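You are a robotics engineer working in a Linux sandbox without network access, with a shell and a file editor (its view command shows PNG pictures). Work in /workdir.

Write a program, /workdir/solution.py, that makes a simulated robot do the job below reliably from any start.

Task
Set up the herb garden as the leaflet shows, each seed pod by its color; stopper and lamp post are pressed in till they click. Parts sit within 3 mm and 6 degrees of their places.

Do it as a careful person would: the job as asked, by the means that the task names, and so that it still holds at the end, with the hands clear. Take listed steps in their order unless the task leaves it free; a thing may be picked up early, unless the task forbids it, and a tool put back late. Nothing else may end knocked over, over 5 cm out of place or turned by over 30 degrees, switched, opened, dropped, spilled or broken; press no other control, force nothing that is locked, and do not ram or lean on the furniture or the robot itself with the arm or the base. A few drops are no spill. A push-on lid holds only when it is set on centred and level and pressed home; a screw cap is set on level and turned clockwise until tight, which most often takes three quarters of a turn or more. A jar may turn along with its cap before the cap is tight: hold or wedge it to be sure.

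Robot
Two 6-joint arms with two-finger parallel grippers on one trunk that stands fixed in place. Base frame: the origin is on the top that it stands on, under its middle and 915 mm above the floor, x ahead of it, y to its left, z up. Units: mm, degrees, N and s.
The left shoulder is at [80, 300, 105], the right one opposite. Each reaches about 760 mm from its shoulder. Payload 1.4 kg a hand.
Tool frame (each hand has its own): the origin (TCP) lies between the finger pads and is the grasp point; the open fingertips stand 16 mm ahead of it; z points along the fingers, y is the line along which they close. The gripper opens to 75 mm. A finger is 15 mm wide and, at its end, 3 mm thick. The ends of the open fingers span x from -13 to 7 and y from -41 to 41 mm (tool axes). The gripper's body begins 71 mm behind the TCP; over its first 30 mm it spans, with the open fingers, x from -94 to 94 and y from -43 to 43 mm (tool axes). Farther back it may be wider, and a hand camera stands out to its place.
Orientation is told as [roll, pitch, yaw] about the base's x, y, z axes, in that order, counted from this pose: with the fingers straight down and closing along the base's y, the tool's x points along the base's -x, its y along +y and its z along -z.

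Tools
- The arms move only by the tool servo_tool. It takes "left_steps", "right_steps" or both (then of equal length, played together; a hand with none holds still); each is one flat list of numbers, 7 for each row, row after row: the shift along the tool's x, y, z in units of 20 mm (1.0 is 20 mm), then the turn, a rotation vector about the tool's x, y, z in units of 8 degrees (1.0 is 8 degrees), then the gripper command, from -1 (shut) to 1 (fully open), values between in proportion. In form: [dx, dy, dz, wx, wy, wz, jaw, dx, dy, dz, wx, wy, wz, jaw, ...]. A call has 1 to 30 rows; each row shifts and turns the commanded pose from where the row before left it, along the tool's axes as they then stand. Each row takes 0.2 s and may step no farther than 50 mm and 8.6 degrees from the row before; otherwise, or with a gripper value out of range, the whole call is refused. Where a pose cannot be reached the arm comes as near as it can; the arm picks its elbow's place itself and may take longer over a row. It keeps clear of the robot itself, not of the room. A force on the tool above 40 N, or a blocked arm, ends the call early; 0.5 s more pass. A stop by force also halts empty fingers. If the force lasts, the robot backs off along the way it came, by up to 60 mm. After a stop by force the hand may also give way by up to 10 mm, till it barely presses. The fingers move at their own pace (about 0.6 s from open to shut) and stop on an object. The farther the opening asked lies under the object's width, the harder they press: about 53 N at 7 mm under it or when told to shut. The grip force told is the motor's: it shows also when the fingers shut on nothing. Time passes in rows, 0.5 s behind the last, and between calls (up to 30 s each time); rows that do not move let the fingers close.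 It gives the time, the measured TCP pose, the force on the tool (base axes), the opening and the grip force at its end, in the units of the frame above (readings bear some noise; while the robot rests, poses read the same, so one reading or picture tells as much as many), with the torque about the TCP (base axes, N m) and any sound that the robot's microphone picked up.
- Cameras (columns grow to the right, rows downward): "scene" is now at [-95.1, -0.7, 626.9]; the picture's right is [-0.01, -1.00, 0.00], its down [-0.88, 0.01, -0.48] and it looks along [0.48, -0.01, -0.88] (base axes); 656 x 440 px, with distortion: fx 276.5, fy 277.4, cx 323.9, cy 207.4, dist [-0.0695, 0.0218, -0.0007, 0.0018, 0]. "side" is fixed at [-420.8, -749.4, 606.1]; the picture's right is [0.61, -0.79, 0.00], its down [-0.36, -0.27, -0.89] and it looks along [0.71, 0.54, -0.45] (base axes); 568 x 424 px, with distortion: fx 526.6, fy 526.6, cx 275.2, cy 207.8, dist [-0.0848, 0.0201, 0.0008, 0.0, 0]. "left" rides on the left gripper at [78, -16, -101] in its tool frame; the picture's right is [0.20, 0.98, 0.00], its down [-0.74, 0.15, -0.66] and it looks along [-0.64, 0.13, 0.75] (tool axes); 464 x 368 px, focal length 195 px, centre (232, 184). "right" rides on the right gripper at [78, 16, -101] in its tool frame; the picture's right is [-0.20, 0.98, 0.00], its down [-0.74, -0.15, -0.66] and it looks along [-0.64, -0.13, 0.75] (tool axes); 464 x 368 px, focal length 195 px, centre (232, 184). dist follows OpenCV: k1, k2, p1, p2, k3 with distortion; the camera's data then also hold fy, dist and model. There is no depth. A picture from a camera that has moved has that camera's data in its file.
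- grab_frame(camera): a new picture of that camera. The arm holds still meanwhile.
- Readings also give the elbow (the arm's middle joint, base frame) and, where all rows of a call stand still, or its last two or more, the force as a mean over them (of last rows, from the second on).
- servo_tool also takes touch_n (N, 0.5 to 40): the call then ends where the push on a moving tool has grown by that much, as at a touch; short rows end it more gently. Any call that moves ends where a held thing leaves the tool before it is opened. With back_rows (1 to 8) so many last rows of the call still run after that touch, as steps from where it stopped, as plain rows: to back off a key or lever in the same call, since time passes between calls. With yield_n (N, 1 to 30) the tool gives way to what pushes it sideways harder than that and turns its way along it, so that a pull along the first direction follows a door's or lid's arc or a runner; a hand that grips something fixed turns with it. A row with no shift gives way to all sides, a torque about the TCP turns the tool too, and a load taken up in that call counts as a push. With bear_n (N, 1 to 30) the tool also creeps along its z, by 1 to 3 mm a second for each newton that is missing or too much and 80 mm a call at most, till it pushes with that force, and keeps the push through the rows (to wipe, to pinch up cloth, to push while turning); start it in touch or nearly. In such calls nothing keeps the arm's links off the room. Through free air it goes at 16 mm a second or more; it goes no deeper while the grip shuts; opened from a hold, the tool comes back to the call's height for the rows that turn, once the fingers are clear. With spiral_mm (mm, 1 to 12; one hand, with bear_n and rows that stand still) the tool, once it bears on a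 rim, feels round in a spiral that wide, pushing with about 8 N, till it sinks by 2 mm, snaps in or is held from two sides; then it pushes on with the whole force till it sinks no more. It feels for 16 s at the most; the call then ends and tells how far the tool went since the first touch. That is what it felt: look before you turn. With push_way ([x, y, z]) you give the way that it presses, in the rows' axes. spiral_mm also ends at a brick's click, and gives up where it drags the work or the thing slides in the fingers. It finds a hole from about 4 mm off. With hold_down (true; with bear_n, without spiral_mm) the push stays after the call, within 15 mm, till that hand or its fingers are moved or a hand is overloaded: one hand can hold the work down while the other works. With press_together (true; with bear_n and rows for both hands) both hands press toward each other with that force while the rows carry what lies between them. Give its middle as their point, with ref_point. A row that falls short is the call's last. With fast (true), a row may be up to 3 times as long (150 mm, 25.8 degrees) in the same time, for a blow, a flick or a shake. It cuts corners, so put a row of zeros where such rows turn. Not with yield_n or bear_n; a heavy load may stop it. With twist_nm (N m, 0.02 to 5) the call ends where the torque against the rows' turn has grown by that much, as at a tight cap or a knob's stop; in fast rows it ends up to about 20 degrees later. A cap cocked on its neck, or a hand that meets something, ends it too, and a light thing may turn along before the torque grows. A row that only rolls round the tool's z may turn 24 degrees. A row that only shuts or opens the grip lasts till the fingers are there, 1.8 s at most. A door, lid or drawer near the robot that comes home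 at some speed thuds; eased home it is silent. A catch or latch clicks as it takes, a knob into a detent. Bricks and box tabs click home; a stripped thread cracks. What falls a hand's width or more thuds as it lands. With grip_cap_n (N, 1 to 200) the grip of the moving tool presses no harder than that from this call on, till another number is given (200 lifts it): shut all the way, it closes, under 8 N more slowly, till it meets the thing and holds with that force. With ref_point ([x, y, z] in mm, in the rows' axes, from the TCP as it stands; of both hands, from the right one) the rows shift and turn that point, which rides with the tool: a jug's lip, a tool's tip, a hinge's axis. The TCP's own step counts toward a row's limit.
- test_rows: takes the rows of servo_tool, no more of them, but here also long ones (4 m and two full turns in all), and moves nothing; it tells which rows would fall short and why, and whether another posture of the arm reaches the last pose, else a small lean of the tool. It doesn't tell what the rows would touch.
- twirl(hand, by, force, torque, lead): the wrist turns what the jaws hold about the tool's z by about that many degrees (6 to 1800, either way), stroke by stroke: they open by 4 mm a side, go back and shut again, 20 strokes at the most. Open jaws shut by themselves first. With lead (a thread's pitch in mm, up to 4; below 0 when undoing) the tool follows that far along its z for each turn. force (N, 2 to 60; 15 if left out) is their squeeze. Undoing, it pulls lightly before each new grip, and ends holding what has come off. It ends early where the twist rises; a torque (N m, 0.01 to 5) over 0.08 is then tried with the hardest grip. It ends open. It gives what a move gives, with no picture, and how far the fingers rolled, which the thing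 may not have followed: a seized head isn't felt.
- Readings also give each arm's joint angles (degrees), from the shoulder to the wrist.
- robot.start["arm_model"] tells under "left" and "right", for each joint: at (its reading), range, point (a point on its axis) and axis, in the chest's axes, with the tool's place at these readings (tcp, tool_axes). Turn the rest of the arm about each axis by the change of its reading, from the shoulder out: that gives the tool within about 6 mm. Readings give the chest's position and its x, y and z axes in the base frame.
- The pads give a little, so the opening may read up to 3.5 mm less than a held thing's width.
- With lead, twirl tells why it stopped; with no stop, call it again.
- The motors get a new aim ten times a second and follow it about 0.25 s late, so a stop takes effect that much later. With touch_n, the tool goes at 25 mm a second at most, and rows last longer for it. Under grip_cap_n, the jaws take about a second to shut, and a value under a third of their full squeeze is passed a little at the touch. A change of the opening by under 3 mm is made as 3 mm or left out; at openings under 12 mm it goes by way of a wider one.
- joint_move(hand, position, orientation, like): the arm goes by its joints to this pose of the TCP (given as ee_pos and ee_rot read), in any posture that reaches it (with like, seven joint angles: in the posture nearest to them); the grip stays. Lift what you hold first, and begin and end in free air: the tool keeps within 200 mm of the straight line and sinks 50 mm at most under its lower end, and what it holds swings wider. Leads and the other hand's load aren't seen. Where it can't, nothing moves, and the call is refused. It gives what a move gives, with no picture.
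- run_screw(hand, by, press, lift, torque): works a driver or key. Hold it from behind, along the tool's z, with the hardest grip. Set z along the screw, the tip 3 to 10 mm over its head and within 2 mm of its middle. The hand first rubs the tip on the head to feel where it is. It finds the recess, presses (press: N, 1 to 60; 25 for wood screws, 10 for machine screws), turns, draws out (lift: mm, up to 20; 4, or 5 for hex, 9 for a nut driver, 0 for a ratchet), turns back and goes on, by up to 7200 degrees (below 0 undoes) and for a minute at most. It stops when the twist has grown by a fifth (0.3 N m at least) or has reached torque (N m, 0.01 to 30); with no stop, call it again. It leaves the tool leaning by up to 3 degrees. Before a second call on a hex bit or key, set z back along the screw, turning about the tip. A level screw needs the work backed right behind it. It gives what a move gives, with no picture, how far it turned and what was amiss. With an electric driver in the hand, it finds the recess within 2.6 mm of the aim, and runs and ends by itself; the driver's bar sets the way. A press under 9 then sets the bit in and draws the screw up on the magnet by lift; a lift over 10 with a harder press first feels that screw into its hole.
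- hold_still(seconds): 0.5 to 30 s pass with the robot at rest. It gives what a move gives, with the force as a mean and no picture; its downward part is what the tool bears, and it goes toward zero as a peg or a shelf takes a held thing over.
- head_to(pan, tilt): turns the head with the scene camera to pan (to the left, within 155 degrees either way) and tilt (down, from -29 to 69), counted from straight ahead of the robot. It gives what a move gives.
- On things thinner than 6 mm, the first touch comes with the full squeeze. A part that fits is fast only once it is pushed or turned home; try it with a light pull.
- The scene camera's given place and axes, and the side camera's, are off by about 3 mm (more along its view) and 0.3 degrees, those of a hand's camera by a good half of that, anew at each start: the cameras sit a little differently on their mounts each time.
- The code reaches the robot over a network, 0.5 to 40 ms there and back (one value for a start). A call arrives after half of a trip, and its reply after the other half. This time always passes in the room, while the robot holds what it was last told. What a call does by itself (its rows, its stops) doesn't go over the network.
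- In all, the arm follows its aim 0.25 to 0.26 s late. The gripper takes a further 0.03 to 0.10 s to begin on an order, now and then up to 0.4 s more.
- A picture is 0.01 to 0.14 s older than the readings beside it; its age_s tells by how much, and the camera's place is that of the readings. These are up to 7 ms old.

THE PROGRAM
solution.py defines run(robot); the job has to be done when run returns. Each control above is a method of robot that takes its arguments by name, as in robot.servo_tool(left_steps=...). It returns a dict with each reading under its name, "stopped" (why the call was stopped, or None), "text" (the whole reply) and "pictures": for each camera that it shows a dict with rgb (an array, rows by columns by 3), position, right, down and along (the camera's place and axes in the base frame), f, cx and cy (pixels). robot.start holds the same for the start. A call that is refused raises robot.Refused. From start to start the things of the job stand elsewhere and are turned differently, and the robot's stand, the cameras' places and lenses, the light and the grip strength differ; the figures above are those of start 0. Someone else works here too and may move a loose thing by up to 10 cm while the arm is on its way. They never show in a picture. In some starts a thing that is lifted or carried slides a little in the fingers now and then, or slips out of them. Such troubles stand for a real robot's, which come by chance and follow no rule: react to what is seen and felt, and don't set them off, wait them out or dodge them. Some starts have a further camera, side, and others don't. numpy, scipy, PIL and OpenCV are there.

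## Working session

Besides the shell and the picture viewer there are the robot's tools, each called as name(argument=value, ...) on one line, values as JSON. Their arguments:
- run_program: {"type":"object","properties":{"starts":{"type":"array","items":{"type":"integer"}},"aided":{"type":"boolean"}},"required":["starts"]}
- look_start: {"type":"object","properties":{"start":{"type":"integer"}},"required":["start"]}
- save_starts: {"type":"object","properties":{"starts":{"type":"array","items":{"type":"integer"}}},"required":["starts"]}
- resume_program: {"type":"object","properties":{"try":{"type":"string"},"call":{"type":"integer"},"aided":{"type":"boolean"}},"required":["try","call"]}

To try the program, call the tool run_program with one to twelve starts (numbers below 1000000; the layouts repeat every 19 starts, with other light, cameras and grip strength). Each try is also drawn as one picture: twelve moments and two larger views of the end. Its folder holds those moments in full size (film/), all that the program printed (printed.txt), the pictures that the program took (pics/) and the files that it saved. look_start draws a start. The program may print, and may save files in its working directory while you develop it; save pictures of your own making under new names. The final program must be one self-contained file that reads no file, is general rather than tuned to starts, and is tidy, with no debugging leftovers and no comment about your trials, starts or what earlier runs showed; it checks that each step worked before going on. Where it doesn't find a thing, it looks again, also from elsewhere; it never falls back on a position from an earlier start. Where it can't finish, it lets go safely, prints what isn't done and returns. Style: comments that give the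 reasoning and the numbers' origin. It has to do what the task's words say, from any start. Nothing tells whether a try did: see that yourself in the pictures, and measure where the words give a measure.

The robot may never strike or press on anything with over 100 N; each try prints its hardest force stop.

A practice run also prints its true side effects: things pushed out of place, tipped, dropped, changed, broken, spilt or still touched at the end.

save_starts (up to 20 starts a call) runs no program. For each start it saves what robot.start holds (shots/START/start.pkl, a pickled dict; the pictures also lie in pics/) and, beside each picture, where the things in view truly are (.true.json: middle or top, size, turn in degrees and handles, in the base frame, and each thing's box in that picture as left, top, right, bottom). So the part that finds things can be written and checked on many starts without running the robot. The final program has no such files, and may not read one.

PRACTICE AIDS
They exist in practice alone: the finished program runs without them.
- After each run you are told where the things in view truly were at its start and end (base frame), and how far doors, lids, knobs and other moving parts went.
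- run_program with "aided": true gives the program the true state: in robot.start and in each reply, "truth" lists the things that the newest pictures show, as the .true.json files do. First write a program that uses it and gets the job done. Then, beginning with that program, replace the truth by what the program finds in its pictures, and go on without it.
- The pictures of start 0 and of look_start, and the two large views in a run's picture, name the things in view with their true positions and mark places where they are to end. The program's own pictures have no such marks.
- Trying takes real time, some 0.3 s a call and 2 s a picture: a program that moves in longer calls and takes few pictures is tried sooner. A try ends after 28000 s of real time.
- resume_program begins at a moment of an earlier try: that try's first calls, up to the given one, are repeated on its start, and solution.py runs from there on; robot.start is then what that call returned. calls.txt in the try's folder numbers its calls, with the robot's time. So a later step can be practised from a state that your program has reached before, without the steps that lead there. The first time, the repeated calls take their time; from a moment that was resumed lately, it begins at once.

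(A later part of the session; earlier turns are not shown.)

```bash
cd /workdir; wc -l src/*.py; cat build.py; cat src/a_geometry.py src/b_shapes.py
```

```text
  104 src/a_geometry.py
  174 src/b_shapes.py
  158 src/c_view.py
  399 src/d_world.py
  182 src/e_arm.py
  186 src/f_gardener.py
  390 src/g_job.py
 1593 total
#!/usr/bin/env python
# build.py [final] [stop=N] [resume=RUN:CALL]
import sys,glob,re
opt=dict(a.split('=') if '=' in a else (a,1) for a in sys.argv[1:])
s=''.join(open(f).read() for f in sorted(glob.glob('/workdir/src/[a-z]_*.py')))
if 'final' in opt:
    s=''.join(l for l in s.splitlines(True) if not re.match(r'\s*(note|checkpoint|self\.show)\(',l))
else:
    res=None
    if 'resume' in opt:
        r,c=opt['resume'].split(':');res=glob.glob('/workdir/runs/%s*'%r)[0]+'/state_%s.pkl'%c
    s+=open('/workdir/dev/hook.py').read()+'STOP=%s\nRESUME=%r\n'%(opt.get('stop'),res)
    if 'exp' in opt: s+=open('/workdir/dev/%s.py'%opt['exp']).read()
open('/workdir/solution.py','w').write(s);compile(s,'solution.py','exec');print(len(s.splitlines()),'lines')
"""Sets up the herb garden: pump, deck, dipstick, stopper, pods, domes, post, hood.

The arms' readings are millimetres and degrees off, and the fits are about a
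millimetre, so the cameras do the measuring. Every thing is a few simple blocks
whose outlines are fitted to the edges in the pictures. One Kalman filter keeps
the poses of all things, hands and cameras, so that a held part is known relative
to its seat. Each part is then looked at, gripped, lined up over its seat, lowered
by feel, let go and looked at again.

Units are mm, degrees and N. Poses are 4 x 4 matrices. A thing's own frame has its
origin in the middle of its foot, x toward its back, y to its left and z up.
"""
import functools
import itertools
from typing import NamedTuple

import cv2
import numpy as np
from scipy.spatial import ConvexHull
from scipy.spatial.transform import Rotation

UP = np.array([0., 0., 1.])
HAND_DOWN = np.diag([-1., 1., -1., 1.])  # the tool's axes at roll = pitch = yaw = 0
SIGN, OTHER = {'left': 1, 'right': -1}, {'left': 'right', 'right': 'left'}
inv = np.linalg.inv


# ------------------------------------------------------------------ geometry

def length(v):
    return np.linalg.norm(v, axis=-1)


def unit(v):
    return v / np.maximum(length(v), 1e-9)[..., None]


def frame(place=(0, 0, 0), turn=(0, 0, 0)):
    """The pose at a place, turned by a rotation vector."""
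    pose = np.eye(4)
    pose[:3, :3] = cv2.Rodrigues(np.radians(np.array(turn, float)))[0]
    pose[:3, 3] = place
    return pose


def flat(x=0, y=0, z=0, yaw=0):
    return frame((x, y, z), (0, 0, yaw))


def from_axes(place, axes):
    """The pose with these three axes, which may be rounded."""
    u, _, vt = np.linalg.svd(np.transpose(axes))
    pose = frame(place)
    pose[:3, :3] = u @ vt
    return pose


def six(pose):
    """Place and rotation vector of a pose, or of each of a stack of poses."""
    turn = Rotation.from_matrix(pose[..., :3, :3]).as_rotvec(degrees=True)
    return np.concatenate([pose[..., :3, 3], turn], -1)


def nudge(step):
    """The inverse of six()."""
    return frame(step[:3], step[3:])


def at(pose, points):
    """Points of a frame, told in the frame that its pose is given in."""
    points = np.asarray(points, float)
    moved = points @ np.swapaxes(pose[..., :3, :3], -1, -2)
    return moved + (pose[..., None, :3, 3] if points.ndim > 1 else pose[..., :3, 3])


def skew(v):
    return np.array([[0, -v[2], v[1]], [v[2], 0, -v[0]], [-v[1], v[0], 0]])


def adjoint(pose):
    """Turns a small step of a frame into the same motion told in the outer frame."""
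    turn = pose[:3, :3]
    return np.block([[turn, np.radians(skew(pose[:3, 3]) @ turn)], [0 * turn, turn]])


def yaw_of(pose):
    return np.degrees(np.arctan2(pose[1, 0], pose[0, 0]))


def tilt_of(pose):
    return np.degrees(np.arccos(np.clip(pose[2, 2], -1, 1)))


def wrap(angle, period=360):
    return (angle + period / 2) % period - period / 2


def raised(pose, height):
    return flat(z=height) @ pose


def hand_pose(place, yaw, lean):
    """A hand that heads along yaw, its fingers leaning forward from straight down."""
    return flat(*place, yaw) @ frame(turn=(0, -lean, 0)) @ HAND_DOWN


# -------------------------------------------------------------------- shapes

class Block:
    """An upright block with rounded corners, or a hole of that shape.

    half: half its size along x and y. edges: which outlines show in pictures, of
    t(op), b(ottom) and s(ides); a capital adds those within the silhouette. taper: how
    much narrower its foot is. tone: its colour. shade: 1 if it is always lighter than
    what lies beside it, -1 if darker.
    """

    def __init__(self, half, heights, middle=(0, 0), radius=0, bevel=0, taper=0, edges='tbs',
                 hole=False, solid=True, tone=None, shade=0):
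        self.half, self.middle = np.array(half, float), np.array([*middle, 0.])
        self.bottom, self.top = heights
        self.radius, self.bevel, self.taper, self.edges = radius, bevel, taper, edges
        self.hole, self.solid, self.tone, self.shade = hole, solid and not hole, tone, shade
        self.core = np.array([*self.half - radius, 0])
        self.slope = taper / (self.top - self.bottom)
        self.spacing = np.clip(self.half.sum() / 14, 2, 8)
        # Points and outward normals round the block: a side and a corner at a time.
        points, normals = [], []
        for quarter, corner in enumerate(self.core * [(1, 1, 0), (-1, 1, 0), (-1, -1, 0), (1, -1, 0)]):
            out, along = flat(yaw=90 * quarter)[:3, :2].T
            for share in self.shares(2 * abs(self.core @ along)):
                points.append(corner + radius * out - along * share * 2 * abs(self.core @ along))
                normals.append(out)
            for share in self.shares(radius * np.pi / 2):
                normals.append(flat(yaw=90 * (quarter + share))[:3, 0])
                points.append(corner + radius * normals[-1])
        self.rim, self.normals = np.array(points) + self.middle, np.array(normals)
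        # Bounding planes (normal, offset), to tell what the block hides.
        around = np.array([flat(yaw=yaw)[:3, 0] for yaw in np.arange(0, 360, 22.5 if radius > 4 else 90)])
        offsets = around @ self.middle + abs(around) @ self.core + radius - self.slope * self.top
        self.planes = np.vstack([np.c_[around - self.slope * UP, offsets],
                                 [*UP, self.top], [*-UP, -self.bottom]])

    def shares(self, span):
        count = int(span / self.spacing + .5)
        return (np.arange(count) + .5) / max(count, 1)

    def outline(self, eye):
        """Points of the edges that face an eye: place, direction, outward normal, shade."""
        found = [(np.zeros((0, 3)),) * 3 + (np.zeros(0),)]
        side = unit(self.normals - self.slope * UP) * (-1 if self.hole else 1)
        along = np.cross(UP, self.normals)
        for key, height, cap, inset in (('t', self.top, UP, 0), ('b', self.bottom, -UP, self.taper)):
            if key in self.edges.lower():
                points = self.rim - inset * self.normals + height * UP
                sight = unit(eye - points)
                cap_shows, side_shows = sight @ cap > 0, (sight * side).sum(1) > 0
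                crease = cap_shows & side_shows
                out = unit(np.cross(along, sight))
                out *= np.sign((out * (cap + side)).sum(1))[:, None]
                # A bevel draws the outline in from the sharp corner.
                points = points + self.bevel * (np.where(crease[:, None], unit(cap + side), out) - cap - side)
                keep = cap_shows | side_shows if key.upper() in self.edges else cap_shows != side_shows
                found.append((points[keep], along[keep], out[keep], np.where(crease, 0, self.shade)[keep]))
        shares = self.shares(self.top - self.bottom)[:, None] if 's' in self.edges.lower() else []
        for hand in (1, -1) if len(shares) else ():
            # The upright line at which the line of sight grazes the block.
            head = self.middle + self.top * UP
            out = unit(np.cross(UP, eye - head)) * hand
            for _ in range(3):
                corner = head + np.sign(out) * self.core
                sight = (eye - corner) * [1, 1, 0]
                cosine = (self.radius + self.slope * (eye - corner)[2]) / max(length(sight), 1e-6)
                out = unit(cosine * unit(sight) + hand * np.sqrt(max(0, 1 - cosine ** 2)) * np.cross(UP, unit(sight)))
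            if abs(cosine) < 1:
                down = (self.bottom - self.top) * UP - self.taper * out
                found.append((corner + self.radius * out + shares * down, unit(down) + 0 * shares,
                              out + 0 * shares, np.full(len(shares), self.shade)))
        beside = (eye - self.middle) * [1, 1, 0]
        if 'S' in self.edges and (abs(beside[:2]) > self.half + .2 * length(beside)).all():
            corner = self.middle + np.sign(beside) * (self.core + .7 * self.radius) + self.top * UP
            found.append((corner + shares * (self.bottom - self.top) * UP, UP + 0 * shares,
                          unit(np.cross(UP, beside)) + 0 * shares, np.zeros(len(shares))))
        return [np.concatenate(column) for column in zip(*found)]

    def holds(self, other):
        return self.distance(other.middle + UP * (other.bottom + other.top) / 2) < 0

    def distance(self, points):
        """How far points lie outside the block (below zero: inside)."""
        past = abs(points - self.middle) - self.core
        aside = length(np.maximum(past[..., :2], 0)) + np.minimum(past[..., :2].max(-1), 0) - self.radius
        above = np.maximum(points[..., 2] - self.top, self.bottom - points[..., 2])
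        return np.hypot(np.maximum(aside, 0), np.maximum(above, 0)) + np.minimum(np.maximum(aside, above), 0)


def disc(radius, heights, middle=(0, 0), **look):
    return Block((radius, radius), heights, middle, radius, **look)


def behind(planes, eye, points, depth):
    """Which points an eye sees only through more than this depth of a convex body."""
    rays = points - eye
    rate = rays @ planes[:, :3].T
    cross = (planes[:, 3] - planes[:, :3] @ eye) / np.where(abs(rate) < 1e-9, 1e-9, rate)
    enter = np.where(rate < 0, cross, 0).max(1).clip(0)
    leave = np.where(rate >= 0, cross, 1).min(1).clip(max=1)
    return (leave - enter) * length(rays) > depth


# The kit's sizes were measured by fitting these outlines to close-up pictures from
# many sides. The leaflet gives the order of the steps and each pod's hole.
BACK = 440  # the leaflet and the kitchen's other things stand behind this x
TRAY_TOP = 9  # of the mat and the board that the parts are laid out on
TANK_FLOOR, TANK_TOP, CRADLE_X, SOCKET_X = 8, 76, 30, 82.3
DECK_TOP, POD_RING, POD_FLOOR, POD_TOP, POST_TOP = 5, 33.2, 40, 47, 190
SLEEVE_X = 104.8
POD_HOLES = {'green': (-30, 70), 'red': (-30, 0), 'yellow': (-30, -70),
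             'purple': (26, 45), 'blue': (26, -45)}
STOPPER_HOLE, DIPSTICK_HOLE = (44, 88), (44, -88)
STANDS = {'dipstick': (78, 40), 'post': (78.2, 110.2)}  # sleeves on the mat that hold these upright

SHAPES = {
    'tank': [
        Block((69.5, 115), (0, TANK_TOP), radius=4, bevel=1, edges='ts', solid=False, tone='white'),
        Block((66.6, 112.1), (TANK_FLOOR, TANK_TOP), bevel=1, edges='t', hole=True),
        Block((19.8, 24), (TANK_FLOOR, 13.2), (CRADLE_X, 0), edges='tb', solid=False, shade=-1),
        Block((16.7, 20.9), (TANK_FLOOR, 13.2), (CRADLE_X, 0), edges='tb', hole=True),
        Block((11.8, 17.1), (0, 75.4), (SOCKET_X, 0), edges='ts', solid=False),
        Block((7.5, 12.5), (20, 75.4), (SOCKET_X, 0), edges='T', hole=True, shade=1),
        *(Block((1.5, 115), (0, TANK_TOP), (x, 0), edges='') for x in (68, -68)),
        *(Block((69.5, 1.5), (0, TANK_TOP), (0, y), edges='') for y in (113.5, -113.5))],
    'mat': [
        Block((110, 140), (0, 8.3), radius=15, edges='tb', solid=False, tone='mat'),
        disc(10.9, (TRAY_TOP, 27.2), STANDS['dipstick']),
        Block((12.5, 17.4), (TRAY_TOP, 33.5), STANDS['post'])],
    'board': [Block((135, 150), (0, 7.2), radius=15, edges='tb', solid=False, tone='wood')],
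    'pump': [
        Block((16.7, 19.7), (0, 33.6), radius=2.6, bevel=2.6, tone='black', shade=-1),
        disc(5, (33.6, 46), bevel=1.8, tone='blue')],
    'deck': [
        Block((65, 110), (0, DECK_TOP), edges='tb', tone='slate'),
        *(disc(15.3, (0, DECK_TOP), place, edges='Tb', hole=True, tone='slate') for place in POD_HOLES.values()),
        disc(10.7, (0, DECK_TOP), STOPPER_HOLE, edges='tb', hole=True),
        disc(5.3, (0, DECK_TOP), DIPSTICK_HOLE, edges='tb', hole=True),
        Block((24.1, 4.4), (DECK_TOP, 23), (25.7, 0), radius=1.5, bevel=1.5, edges='ts')],
    'dipstick': [
        disc(8, (50, 66), bevel=1, tone='orange'),
        disc(4.3, (0, 50), edges='s', tone='white')],
    'stopper': [
        disc(13, (6.3, 10), bevel=.3, edges='tb', tone='teal'),
        disc(7.9, (10, 23), bevel=1, edges='ts'),
        disc(8.9, (0, 6.3), bevel=1, edges='bs')],
    'post': [Block((7, 12), (0, POST_TOP), radius=1, bevel=1, edges='tbS')],
    'hood': [
        Block((37.6, 100), (0, 11), (37.6, 0), radius=20, bevel=1.6, edges='tb', tone='white'),
        Block((40.5, 15), (11, 26.3), (52.2, 0), radius=1.5, bevel=1.5, edges='ts'),
        Block((12, 17.3), (0, 34), (SLEEVE_X, 0))],
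    'dome': [
        disc(15, (0, 28.3), bevel=10, edges='t', tone='glass'),
        disc(15, (0, 18), edges='bs', tone='glass')],
    **{colour + ' pod': [
        disc(19.1, (POD_RING, 46.6), bevel=.3, tone=colour),
        disc(15.4, (POD_FLOOR, 44.8), edges='T', hole=True),
        disc(14.1, (0, POD_RING), bevel=.5, taper=2, edges='bs', tone='black', shade=-1)]
       for colour in POD_HOLES}}


def hand_hulls(opening, side):
    """Corners of the two fingers, the gripper's body and its camera, in the tool frame.

    The finger's wedge was measured in pictures of one hand taken by the other.
    """
    finger = np.array([(7, 0, 16), (-3, 0, 16), (7, 3, 16), (-3, 3, 16), (7, 0, -70), (7, 26, -62),
                       (7, 26, -70), (-98, 0, -47), (-98, 0, -65), (-98, 26, -55)]) + (0, opening / 2, 0)
    body = np.array(list(itertools.product((-98, 7), (-48, 48), (-62, -170))))
    camera = np.array(list(itertools.product((7, 100), (-25, 25), (-88, -125))))
    return [finger, finger * (1, -1, 1), body, camera + (0, -16 if side == 'left' else 16, 0)]
```

```bash
cd /workdir; cat src/c_view.py src/d_world.py
```

```text
# ------------------------------------------------------------------ pictures

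# Colours in View.image's channels, less the counter's colour, which takes out the
# exposure and the colour cast. They are medians over pictures under many lights.
TONES = {'white': (0, -.09, -.14), 'black': (-1.2, -.05, -.12), 'slate': (-.6, -.06, -.12),
         'steel': (-.2, -.02, -.1), 'glass': (-.2, -.02, -.1), 'mat': (-.3, -.19, -.03),
         'wood': (-.32, .22, .32), 'teal': (-.63, -.73, -.49), 'orange': (-.36, .35, .38),
         'green': (-.76, -.5, .13), 'red': (-.95, .87, .36), 'yellow': (-.33, .12, .65),
         'purple': (-.74, .33, -.33), 'blue': (-.7, -.36, -.51)}


def blurred(image, sigma):
    return cv2.GaussianBlur(image, (0, 0), sigma)


class View:
    """A picture, prepared for finding edges and colours. Points are in the camera's frame."""

    def __init__(self, picture):
        self.told = from_axes(picture['position'], [picture['right'], picture['down'], picture['along']])
        self.focal = np.array([picture['f'], picture.get('fy', picture['f'])])
        self.centre = np.array([picture['cx'], picture['cy']]) - .5
        self.dist = picture.get('dist')
        self.rgb = picture['rgb']
        self.size = np.array(self.rgb.shape[1::-1])
        # Logarithms make an edge equally strong in sun and shade. The three channels
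        # are lightness, red against green, and yellow against blue.
        logs = np.log(blurred(self.rgb.astype(np.float32), .6) + 25)
        self.image = logs @ np.array([[.3, 1, .4], [.5, -1, .4], [.2, 0, -.8]], np.float32)
        self.counter = None  # the counter's colour, once it has been read off
        self.maps = {}
        self.fits = {}  # for each fitted thing: how clearly its edges show, and how many points

    def score(self, *things):
        """By how much things fit better than by chance, which favours short outlines."""
        fits = np.array([self.fits[thing] for thing in things if thing in self.fits]).reshape(-1, 2)
        count = max(fits[:, 1].sum(), 1)
        return fits.prod(1).sum() / count - .2 - .7 / np.sqrt(count)

    def confirms(self, *things):
        return self.score(*things) > 0

    def pixels(self, points):
        x, y = (points[..., i] / np.maximum(points[..., 2], 1) for i in (0, 1))
        if self.dist is not None:
            k1, k2, p1, p2, _ = self.dist
            r2 = np.minimum(x * x + y * y, 4)
            gain = 1 + k1 * r2 + k2 * r2 * r2
            x, y = (x * gain + 2 * p1 * x * y + p2 * (r2 + 2 * x * x),
                    y * gain + 2 * p2 * x * y + p1 * (r2 + 2 * y * y))
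        return np.stack([x, y], -1) * self.focal + self.centre

    def shows(self, points):
        pixels = self.pixels(points)
        return ((pixels > 4) & (pixels < self.size - 5)).all(-1) & (points[..., 2] > 20)

    def lookup(self, pixels):
        """Row and column of the nearest pixels, to index a map with."""
        index = np.clip(pixels + .5, 0, self.size - 1).astype(int)
        return index[..., 1], index[..., 0]

    def edge_map(self, blur):
        """How clearly an edge faces each of eight ways at each pixel; 0 on speckle."""
        if blur not in self.maps:
            image = blurred(self.image, blur / 2)
            dx, dy = (cv2.Sobel(image, -1, *way) * max(1, blur / 2) / 8 for way in ((1, 0), (0, 1)))
            rise = np.array([length(dx * np.cos(a) + dy * np.sin(a)) for a in np.arange(8) * np.pi / 8], np.float32)
            rise -= np.roll(rise, 4, 0)
            self.maps[blur] = np.array([blurred(layer / (abs(layer) + .04), blur * .7) for layer in rise])
        return self.maps[blur]

    def tone_map(self, tone):
        """How well each pixel has a colour, from 0 to 1. Strong colours vary more."""
        if tone not in self.maps:
            mean = np.array(TONES[tone])
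            spread = np.array([.35, 0, 0]) + np.array([0, 1, 1]) * (.07 + .25 * length(mean[1:]))
            self.maps[tone] = np.exp(-length((self.image - self.counter - mean) / spread) ** 2 / 2)
        return self.maps[tone]

    def edginess(self, outline, pixels, blur):
        """How clearly an edge runs along an outline at each of these pixels."""
        way = np.round(np.arctan2(outline.normals[:, 1], outline.normals[:, 0]) * 8 / np.pi).astype(int) % 8
        return self.edge_map(blur)[(way, *self.lookup(pixels))]

    def likeness(self, outline, pixels, blur):
        """How much the picture looks like an outline at these pixels, in edges and colour."""
        score = self.edginess(outline, pixels, blur)
        for tone in set(outline.tones) - {''}:
            own = outline.tones == tone
            step = (1 + blur) * outline.normals[own]
            inside, outside = (self.tone_map(tone)[self.lookup(pixels[..., own, :] + way * step)] for way in (-1, 1))
            score[..., own] = score[..., own] * (.4 + .6 * inside) + .5 * (inside - outside) + .3 * (inside - .5)
        return score

    def crossings(self, outline, reach):
        """Offsets and strengths of the edges that cross the normals of an outline."""
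        offsets = np.arange(-reach - 1, reach + 1.01, .5)
        normals, profile = outline.normals[:, None], 0
        for aside in (-1.2, 0, 1.2):
            grid = outline.pixels[:, None] + offsets[:, None] * normals + aside * normals[..., ::-1] * (1, -1)
            profile += cv2.remap(self.image, grid.astype(np.float32), None, cv2.INTER_CUBIC,
                                 borderMode=cv2.BORDER_REPLICATE) / 3
        change = profile[:, 2:] - profile[:, :-2]
        rise = length(change) * (change[..., 0] * outline.shades[:, None] <= 0)
        before, here, after = rise[:, :-2], rise[:, 1:-1], rise[:, 2:]
        peak = (here > before) & (here >= after) & (here > .015)
        # A parabola through three samples places the peak between them.
        places = offsets[2:-2] + (before - after) / 4 / np.where(peak, before - 2 * here + after, -1)
        return places, np.where(peak, here / (here + .05), 0)


class Outline:
    """The edges of a shape that a camera can see, at a pose in the camera's frame."""

    def __init__(self, view, blocks, pose, screens=()):
        eye = inv(pose)[:3, 3]
        columns = []
        for block in blocks:
            points, along, out, shades = block.outline(eye)
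            keep = np.ones(len(points), bool)
            for other in blocks:
                if other.solid and other is not block and not (block.hole and other.holds(block)):
                    keep &= ~behind(other.planes, eye, points, 1.5 + 2 * other.bevel)
            extra = np.full(len(points), block.spacing), np.full(len(points), block.tone or '', 'U8')
            columns.append([column[keep] for column in (points, along, out, shades, *extra)])
        self.view = view
        self.points, self.along, self.out, self.shades, self.spacings, self.tones = map(np.concatenate, zip(*columns))
        self.place(pose)
        self.whole = self.weights.sum()
        if screens:
            self.keep(in_sight(view, screens, at(pose, self.points)))
            self.place(pose)

    def keep(self, chosen):
        for name in ('points', 'along', 'out', 'shades', 'spacings', 'tones'):
            setattr(self, name, getattr(self, name)[chosen])

    def place(self, pose):
        """Projects the points, and notes how their pixels move with a step of the pose."""
        seen = at(pose, self.points)
        self.pixels = self.view.pixels(seen)
        shift = np.stack([(self.view.pixels(seen + .1 * axis) - self.pixels) / .1 for axis in pose[:3, :3].T], -1)
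        self.motion = np.concatenate([shift, np.radians(np.cross(self.points[:, None], shift))], -1)
        along, out = ((shift @ way[..., None])[..., 0] for way in (self.along, self.out))
        across = unit(along)[:, ::-1] * (1, -1)
        self.normals = across * np.sign((across * out).sum(1))[:, None]
        # Points less than 3 pixels apart tell much the same, so they share one weight.
        self.weights = np.minimum(length(along) * self.spacings / 3, 1)


def in_sight(view, screens, points):
    """Which points are in the picture and not hidden. A screen is (planes, depth)."""
    clear = view.shows(points)
    for planes, depth in screens:
        clear[clear] = ~behind(planes, np.zeros(3), points[clear], depth)
    return clear


# ----------------------------------------------------------------- the world

def spreads(shift, height, tilt, yaw):
    return np.array([shift, shift, height, tilt, tilt, yaw], float)


SWAY = spreads(1.6, 1.6, .4, .4)  # the part of a hand's error that changes with the posture


class Node:
    """A frame whose pose within its parent is estimated: a thing, a hand or a camera."""

    def __init__(self, name, slot, parent, local):
        self.name, self.slot, self.parent, self.local = name, slot, parent, local
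        self.blocks = SHAPES.get(name, [])
        self.round = name.split()[-1] in ('pod', 'dome', 'stopper', 'dipstick')
        self.located = False
        self.slack = None  # spreads and axes of a shift that may have happened unseen
        self.basis = np.eye(6)  # turns the node's six unknowns into a step of its pose

    def shift(self, step):
        self.local = self.local @ nudge(step)

    @property
    def pose(self):
        return self.local if self.parent is None else self.parent.pose @ self.local

    @property
    def place(self):
        return self.pose[:3, 3]

    @property
    def lineage(self):
        return [self] + (self.parent.lineage if self.parent else [])

    @property
    def radius(self):
        return max(length(block.rim).max() for block in self.blocks)


class Joints(Node):
    """An arm's tool frame. Its six unknowns are the errors of the joints' readings."""

    def __init__(self, name, slot, parent, local):
        super().__init__(name, slot, parent, local)
        self.arm, self.errors, self.read = None, np.zeros(6), local

    def shift(self, step):
        self.errors = self.errors + step
        self.local, jacobian, _ = self.arm.forward(self.arm.joints + self.errors)
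        self.basis = np.kron(np.eye(2), self.local[:3, :3].T) @ jacobian


class Estimate:
    """A Kalman filter over a tree of frames. Its state is a small step of each."""

    def __init__(self):
        self.nodes, self.covariance = [], np.zeros((0, 0))

    def add(self, name, parent=None, local=np.eye(4), spread=np.zeros(6), kind=Node):
        count = len(self.covariance)
        self.nodes.append(kind(name, slice(count, count + 6), parent, local))
        self.covariance = np.pad(self.covariance, (0, 6))
        self.loosen(self.nodes[-1], spread)
        return self.nodes[-1]

    def loosen(self, node, spread, axes=np.eye(4)):
        """Admits that a node may have moved, along axes given in its own frame."""
        step = adjoint(axes) * spread
        self.covariance[node.slot, node.slot] += step @ step.T

    def fade(self, node, share):
        """Keeps only a share of what is known of a node's step from its parent."""
        node.local = nudge(share * six(node.local))
        self.covariance[node.slot] *= share
        self.covariance[:, node.slot] *= share

    def put(self, node, parent, local, spread):
        """Forgets a node's pose and begins anew."""
        self.fade(node, 0)
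        node.parent, node.local, node.located = parent, local, True
        self.loosen(node, spread)

    def save(self):
        return self.covariance.copy(), [dict(vars(node)) for node in self.nodes]

    def restore(self, saved):
        self.covariance = saved[0].copy()
        for node, state in zip(self.nodes, saved[1]):
            vars(node).update(state)

    def relative(self, node, other):
        """How the state moves a node against another, in the node's own axes."""
        rows, back = np.zeros((6, len(self.covariance))), inv(node.pose)
        for sign, chain in ((1, node.lineage), (-1, other.lineage if other else [])):
            for link in chain:
                rows[:, link.slot] += sign * adjoint(back @ link.pose) @ link.basis
        return rows

    def doubt(self, node, other):
        """The standard deviations of a node's pose against another."""
        rows = self.relative(node, other)
        return np.sqrt(np.diag(rows @ self.covariance @ rows.T).clip(0))

    def attach(self, node, parent):
        """From now on a node rides with another."""
        change = np.eye(len(self.covariance))
        change[node.slot] = self.relative(node, parent)
        self.covariance = change @ self.covariance @ change.T
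        node.parent, node.local = parent, inv(parent.pose) @ node.pose if parent else node.pose

    def update(self, rows, noise, information, evidence):
        """Takes in evidence on rows @ state + noise, given in information form."""
        prior = rows @ self.covariance @ rows.T + noise
        gain = self.covariance @ rows.T @ inv(np.eye(len(rows)) + information @ prior)
        step = gain @ evidence
        self.covariance -= gain @ information @ rows @ self.covariance
        self.covariance = (self.covariance + self.covariance.T) / 2
        for node in self.nodes:
            node.shift(step[node.slot])

    def constrain(self, node, other, mark, other_mark, spread):
        """Takes in that a frame marked on a node meets one marked on another, along its own axes."""
        information = np.diag(1 / np.square(spread))
        offset = six(inv(node.pose @ mark) @ other.pose @ other_mark)
        self.update(adjoint(inv(mark)) @ self.relative(node, other), np.zeros((6, 6)), information, information @ offset)


class World(Estimate):
    """Where the things, hands and cameras are, as far as the pictures have shown."""

    def __init__(self, start, arms):
        super().__init__()
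        self.arms, self.random = arms, np.random.default_rng(0)
        self.told, self.cameras, self.hands, self.counter = {}, {}, {}, {}
        self.told['scene'] = self.add('told')
        # The cameras' errors are the ones that the robot's description gives.
        self.cameras['scene'] = self.add('camera', self.told['scene'], spread=spreads(2.5, 4, .3, .3))
        self.mounts = {}
        for side, arm in arms.items():
            self.hands[side] = self.add('hand', self.add_joints(arm), spread=SWAY)
            self.mounts[side] = inv(arm.read) @ View(start['pictures'][side]).told
            self.cameras[side] = self.add('camera', self.hands[side], self.mounts[side], spreads(1.4, 2.2, .2, .2))
        self.things = [self.add(name) for name in [*SHAPES, *['dome'] * 4]]

    def add_joints(self, arm):
        """Adds an arm with its lasting errors, whose kinds and sizes were fitted to many pictures.

        It stands tipped back and sags at the shoulder. Each joint reads off by a constant,
        and a shift of the whole arm makes up for that where the TCP is straight ahead.
        """
        foot = frame(arm.pivots[0])
        stand = self.add('stand', None, foot @ frame(turn=(0, -1, 0)) @ inv(foot))
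        joints = self.told[arm.side] = self.add('joints', stand, arm.pose, kind=Joints)
        joints.arm = arm
        joints.shift(np.array([0, .85, .15, 0, 0, 0]))
        ahead = hand_pose((400, arm.pivots[0, 1], 110), 0, 0)
        errors = np.zeros((len(self.covariance), 6))
        errors[joints.slot] = np.diag([.6, .3, .4, 2.8, 2, 3.2])
        errors[stand.slot][:3] = -arm.forward(arm.solve(ahead)[0])[1][:3] @ errors[joints.slot]
        self.covariance += errors @ errors.T
        self.loosen(stand, spreads(2.5, 2, .35, .1), frame(ahead[:3, 3]))
        return joints

    def __getitem__(self, name):
        return next(thing for thing in self.things if thing.name == name)

    @property
    def known(self):
        return [thing for thing in self.things if thing.located]

    def riders(self, thing):
        """A thing and all that has been put into it."""
        return [other for other in self.known if thing in other.lineage]

    def follow_arms(self):
        """Takes over the arms' readings. A hand's error drifts as the arm travels."""
        for side, arm in self.arms.items():
            way = six(inv(self.told[side].read) @ arm.pose)
            self.told[side].read = arm.pose
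            self.told[side].shift(0)
            share = np.exp(-(length(way[:3]) + 4 * length(way[3:])) / 400)
            self.fade(self.hands[side], share)
            self.loosen(self.hands[side], SWAY * np.sqrt(1 - share ** 2))

    def joints_for(self, side, poses):
        """The joint angles to be read when a hand truly has these poses, and the misses."""
        arm, told = self.arms[side], self.told[side]
        true, miss = arm.solve(inv(told.parent.pose) @ poses @ inv(self.hands[side].local), spare=-3)
        read, further = arm.solve(arm.forward(true - told.errors)[0])
        return read, miss + further

    def hand_at(self, side, joints):
        """Where a hand truly is at these joint angles."""
        told = self.told[side]
        return told.parent.pose @ self.arms[side].forward(joints + told.errors)[0] @ self.hands[side].local

    def open(self, camera, picture):
        """Makes a view of a picture, and notes where its camera was."""
        view = View(picture)
        view.camera, view.name = self.cameras[camera], camera
        if camera == 'scene':
            self.told[camera].local = view.told
            self.loosen(view.camera, spreads(.2, .2, .03, .03))
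        else:
            self.arms[camera].settle(view.told @ inv(self.mounts[camera]))
        self.follow_arms()
        bare = np.mgrid[0:450:15, -600:600:15, :1].reshape(3, -1).T.astype(float)
        for thing in self.known:
            bare = bare[thing.blocks[0].distance(at(inv(thing.pose), bare)) > 15]
        bare = at(inv(view.camera.pose), bare)
        bare = bare[in_sight(view, self.screens(view), bare)]
        if len(bare) > 60 or camera not in self.counter:
            self.counter[camera] = np.median(view.image[view.lookup(view.pixels(bare))], 0)
        view.counter = self.counter[camera]
        return view

    def robot_hulls(self, side, joints=None):
        """Corners of the convex pieces of an arm, as it stands or at these joint angles."""
        arm = self.arms[side]
        joints = arm.joints if joints is None else joints
        hand, pivots = self.hand_at(side, joints), arm.forward(joints)[2]
        ball = unit(np.array([way for way in itertools.product((-1., 0, 1), repeat=3) if any(way)]))
        links = [np.vstack([pivots[a] + radius * ball, pivots[b] + radius * ball])
                 for a, b, radius in ((0, 2, 55), (2, 3, 45), (3, 5, 45))]
        return [at(hand, hull) for hull in hand_hulls(arm.width, side)] + links

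    def screens(self, view, apart=None):
        """What may hide things in a view, as planes in the camera's frame."""
        eye, found = view.camera.pose, []
        for side in self.arms:
            for hull in self.robot_hulls(side):
                planes = ConvexHull(at(inv(eye), hull)).equations * (1, 1, 1, -1)
                planes[:, 3] += 2  # the hull's own edge must not be taken for a thing's
                if (planes[:, 3] < 0).any():  # else the camera is inside it
                    found.append((planes, 0))
        for thing in self.known:
            pose = inv(eye) @ thing.pose
            for block in thing.blocks:
                if block.solid and thing is not apart:
                    normals = block.planes[:, :3] @ pose[:3, :3].T
                    found.append((np.c_[normals, block.planes[:, 3] + normals @ pose[:3, 3]], 1.5 + 2 * block.bevel))
        return found

    def outline(self, view, thing):
        return Outline(view, thing.blocks, inv(view.camera.pose) @ thing.pose, self.screens(view, thing))

    def observe(self, view):
        """Fits all things in a view: first the well known ones together, then the others singly."""
        tank = self['tank']
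        loose = [thing for thing in self.known if thing.slack or self.doubt(thing, tank)[:2].max() > 3]
        settled = [thing for thing in self.known if thing not in loose]
        self.weigh(view, settled, self.hands.get(view.name, view.camera), (3 * SWAY, np.eye(4)))
        for thing in sorted(loose, key=lambda thing: -thing.radius):
            self.weigh(view, [thing], thing, thing.slack)

    def weigh(self, view, things, node, slack):
        """Fits things, and lets a node be farther off than thought if they then fit clearly better."""
        before = self.save()
        self.align(view, things)
        score, fits, plain = view.score(*things), dict(view.fits), self.save()
        if slack and any(thing in fits for thing in things):
            self.restore(before)
            self.loosen(node, *slack)
            if not self.align(view, things) or view.score(*things) < score + .06:
                self.restore(plain)
                view.fits = fits
            note('      weigh', node.name, '%.2f -> %.2f' % (score, view.score(*things))) if view.fits is not fits else 0

    def align(self, view, things, again=True):
        """Fits the outlines of things to a view's edges, learns from it and tells whether they fit."""
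        outlines = {thing: self.outline(view, thing) for thing in things}
        outlines = {thing: line for thing, line in outlines.items() if line.weights.sum() > max(5, line.whole / 10)}
        if not outlines:
            return False
        poses = [inv(view.camera.pose) @ thing.pose for thing in outlines]
        lines = list(outlines.values())
        # Each thing has seven unknowns: a step of its pose, and how far its edges seem
        # to lie outside it, as blur and glare make them do. A fit is never perfect, so
        # each view adds an error of its own, of about a tenth of a pixel.
        rows = np.vstack([np.pad(self.relative(thing, view.camera), ((0, 1), (0, 0))) for thing in outlines])
        noise = np.diag(np.concatenate([[*[.08 + .1 * pose[2, 3] / view.focal[0]] * 3, .1, .1, .1, .25]
                                        for pose in poses]) ** 2)
        prior = rows @ self.covariance @ rows.T + noise
        steps = self.guess(view, lines, prior)
        moved = max(length(line.motion @ step[:6]).mean() for line, step in zip(lines, steps))
        for width in (1.8, 1.2, .8):
            information, evidence = np.zeros_like(prior), np.zeros_like(steps)
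            matches = []
            for line, pose, step in zip(lines, poses, steps):
                line.place(pose @ nudge(step[:6]))
                slope = np.c_[(line.normals[:, None] @ line.motion)[:, 0], np.ones(len(line.points))]
                places, strengths = view.crossings(line, round(2 * width) + 1)
                matches.append((slope, places + (slope[:, :6] @ step[:6])[:, None], strengths))
            for _ in range(4):
                for i, (line, (slope, places, strengths)) in enumerate(zip(lines, matches)):
                    misses = places - (slope @ steps[i])[:, None]
                    pull = strengths / (1 + (misses / width) ** 2) ** 2
                    best = np.arange(len(pull)), pull.argmax(1)
                    weights = line.weights * pull[best]
                    # An edge is placed to 0.3 pixels, but a long one no better than 40 points.
                    weights *= min(1, 40 / max(weights.sum(), 1)) / .3 ** 2
                    information[7 * i:7 * i + 7, 7 * i:7 * i + 7] = slope.T @ (weights[:, None] * slope)
                    evidence[i] = slope.T @ (weights * places[best])
                steps = (prior @ np.linalg.solve(np.eye(len(prior)) + information @ prior, evidence.ravel())).reshape(-1, 7)
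        fits = {thing: (np.average(view.edginess(line, line.pixels, 1), weights=line.weights), line.weights.sum())
                for thing, line in outlines.items()}
        view.fits.update(fits)
        if not view.confirms(*things):
            return False  # any few that seem to fit do so by chance
        trusted = np.repeat([score > FAINT for score, _ in fits.values()], 7)
        covariance = self.covariance.copy()
        self.update(rows, noise, information * trusted, evidence.ravel() * trusted)
        if again and moved > 3:
            # What hides what has changed with so long a step: fit once more from here.
            self.covariance = covariance
            return self.align(view, things, again=False)
        return True

    def guess(self, view, lines, prior):
        """The steps that put outlines roughly on their edges, found by trying many."""
        sizes, ways = np.linalg.eigh(prior)
        root = ways * np.sqrt(sizes.clip(0))
        stride = 1 + sum(len(line.points) for line in lines) // 400
        motions = [line.motion @ root[7 * i:7 * i + 6] for i, line in enumerate(lines)]
        # Only the few ways that shift pixels noticeably need to be tried.
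        flow = np.concatenate(motions).reshape(-1, len(root))
        shifts, ways = np.linalg.eigh(flow.T @ flow / len(flow) * 2)
        ways = ways[:, shifts > .4 ** 2][:, -6:]
        if not ways.size:
            return np.zeros((len(lines), 7))
        reach = np.sqrt(shifts[-ways.shape[1]:])
        tries = self.random.normal(size=(int(np.clip(150 * np.prod(reach.clip(1)), 150, 2500)), len(reach))) * 1.3
        tries[0] = 0
        for blur in (3, 2, 1, 1):
            if blur == 1 or reach[-1] > blur:
                score = -(tries ** 2).sum(1) / 2
                total = sum(line.weights.sum() for line in lines)
                for line, motion in zip(lines, motions):
                    pixels = line.pixels + np.moveaxis(motion @ ways @ tries.T, -1, 0)
                    score += view.likeness(line, pixels, blur) @ line.weights * min(1, 30 / total)
                best = tries[np.argsort(-score)[:8]]
                jitter = self.random.normal(size=(30, *best.shape)) * np.minimum(.6 * blur / reach, .5)
                tries = np.vstack([best, *(best + jitter)])
        return (root @ ways @ best[0]).reshape(-1, 7)

    def support(self, places):
        """The height at which a loose thing stands at each of these places."""
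        heights = np.zeros(len(places))
        for name, height in (('mat', TRAY_TOP), ('board', TRAY_TOP)):
            tray = self[name]
            if tray.located:
                heights[tray.blocks[0].distance(at(inv(tray.pose), np.c_[places[:, :2], 3 + 0 * heights])) < 0] = height
        return heights

    def search(self, view, thing, centre, reach, yaw=0, swing=90):
        """The likeliest upright pose of a thing within reach of a place, and its score."""
        back = inv(view.camera.pose)
        scale = length(at(back, centre)) / view.focal[0]  # mm a pixel
        coarse = int(np.clip(thing.radius / scale / 10, 1, 5))
        step = 1.6 * coarse * scale
        turn = 0 if thing.round else min(np.degrees(step / thing.radius), 12)
        grid = np.arange(-reach, reach, step)
        tries = np.array(list(itertools.product(grid, grid, np.arange(-swing, swing, turn) if turn else [0])))
        tries = tries[length(tries[:, :2]) < reach] + (*centre[:2], yaw)
        jitter = np.array([step, step, turn]) / 2
        others = [other for other in self.known if thing not in other.lineage and other.name not in BESIDE
                  and other.parent not in self.hands.values()]
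        for blur in (coarse, (coarse + 1) // 2, 1, 1):
            feet = np.c_[tries[:, :2], self.support(tries) * (thing.name not in ('mat', 'board'))]
            keep = (feet[:, 0] > 100) & (feet[:, 0] < BACK + 20) & view.shows(at(back, feet))
            for other in others:
                keep &= other.blocks[0].distance(at(inv(other.pose), feet) * (1, 1, 0) + (0, 0, other.blocks[0].top)) > 6
            tries, feet = tries[keep], feet[keep]
            if not len(tries):
                return None, 0
            # An outline changes slowly with the pose, so tries that lie near share one.
            scores = np.zeros(len(tries))
            _, groups = np.unique(np.round(tries / (.25 * scale * view.focal[0], .25 * scale * view.focal[0], 20)), axis=0, return_inverse=True)
            for group in range(groups.max() + 1):
                chosen = np.flatnonzero(groups == group)
                middle = back @ flat(*feet[chosen].mean(0), tries[chosen, 2].mean())
                line = Outline(view, thing.blocks, middle)
                line.keep(slice(None, None, 1 + len(line.points) // (60 if blur > 1 else 150)))
                line.place(middle)
                spin = np.exp(1j * np.radians(tries[chosen, 2:])) * (line.points[:, 0] + 1j * line.points[:, 1])
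                points = at(back, np.stack(np.broadcast_arrays(spin.real, spin.imag, line.points[:, 2]), -1) + feet[chosen, None])
                scores[chosen] = view.likeness(line, view.pixels(points), blur) * view.shows(points) @ line.weights / line.weights.sum()
            order = np.argsort(-scores)[:25]
            found = flat(*feet[order[0]], tries[order[0], 2]), scores[order[0]]
            tries = np.vstack([tries[order], *(tries[order] + self.random.normal(size=(25, len(order), 3)) * jitter)])
            jitter = jitter / 2
        return found


FAINT, CLEAR = .25, .35
BESIDE = ('mat', 'board')
```

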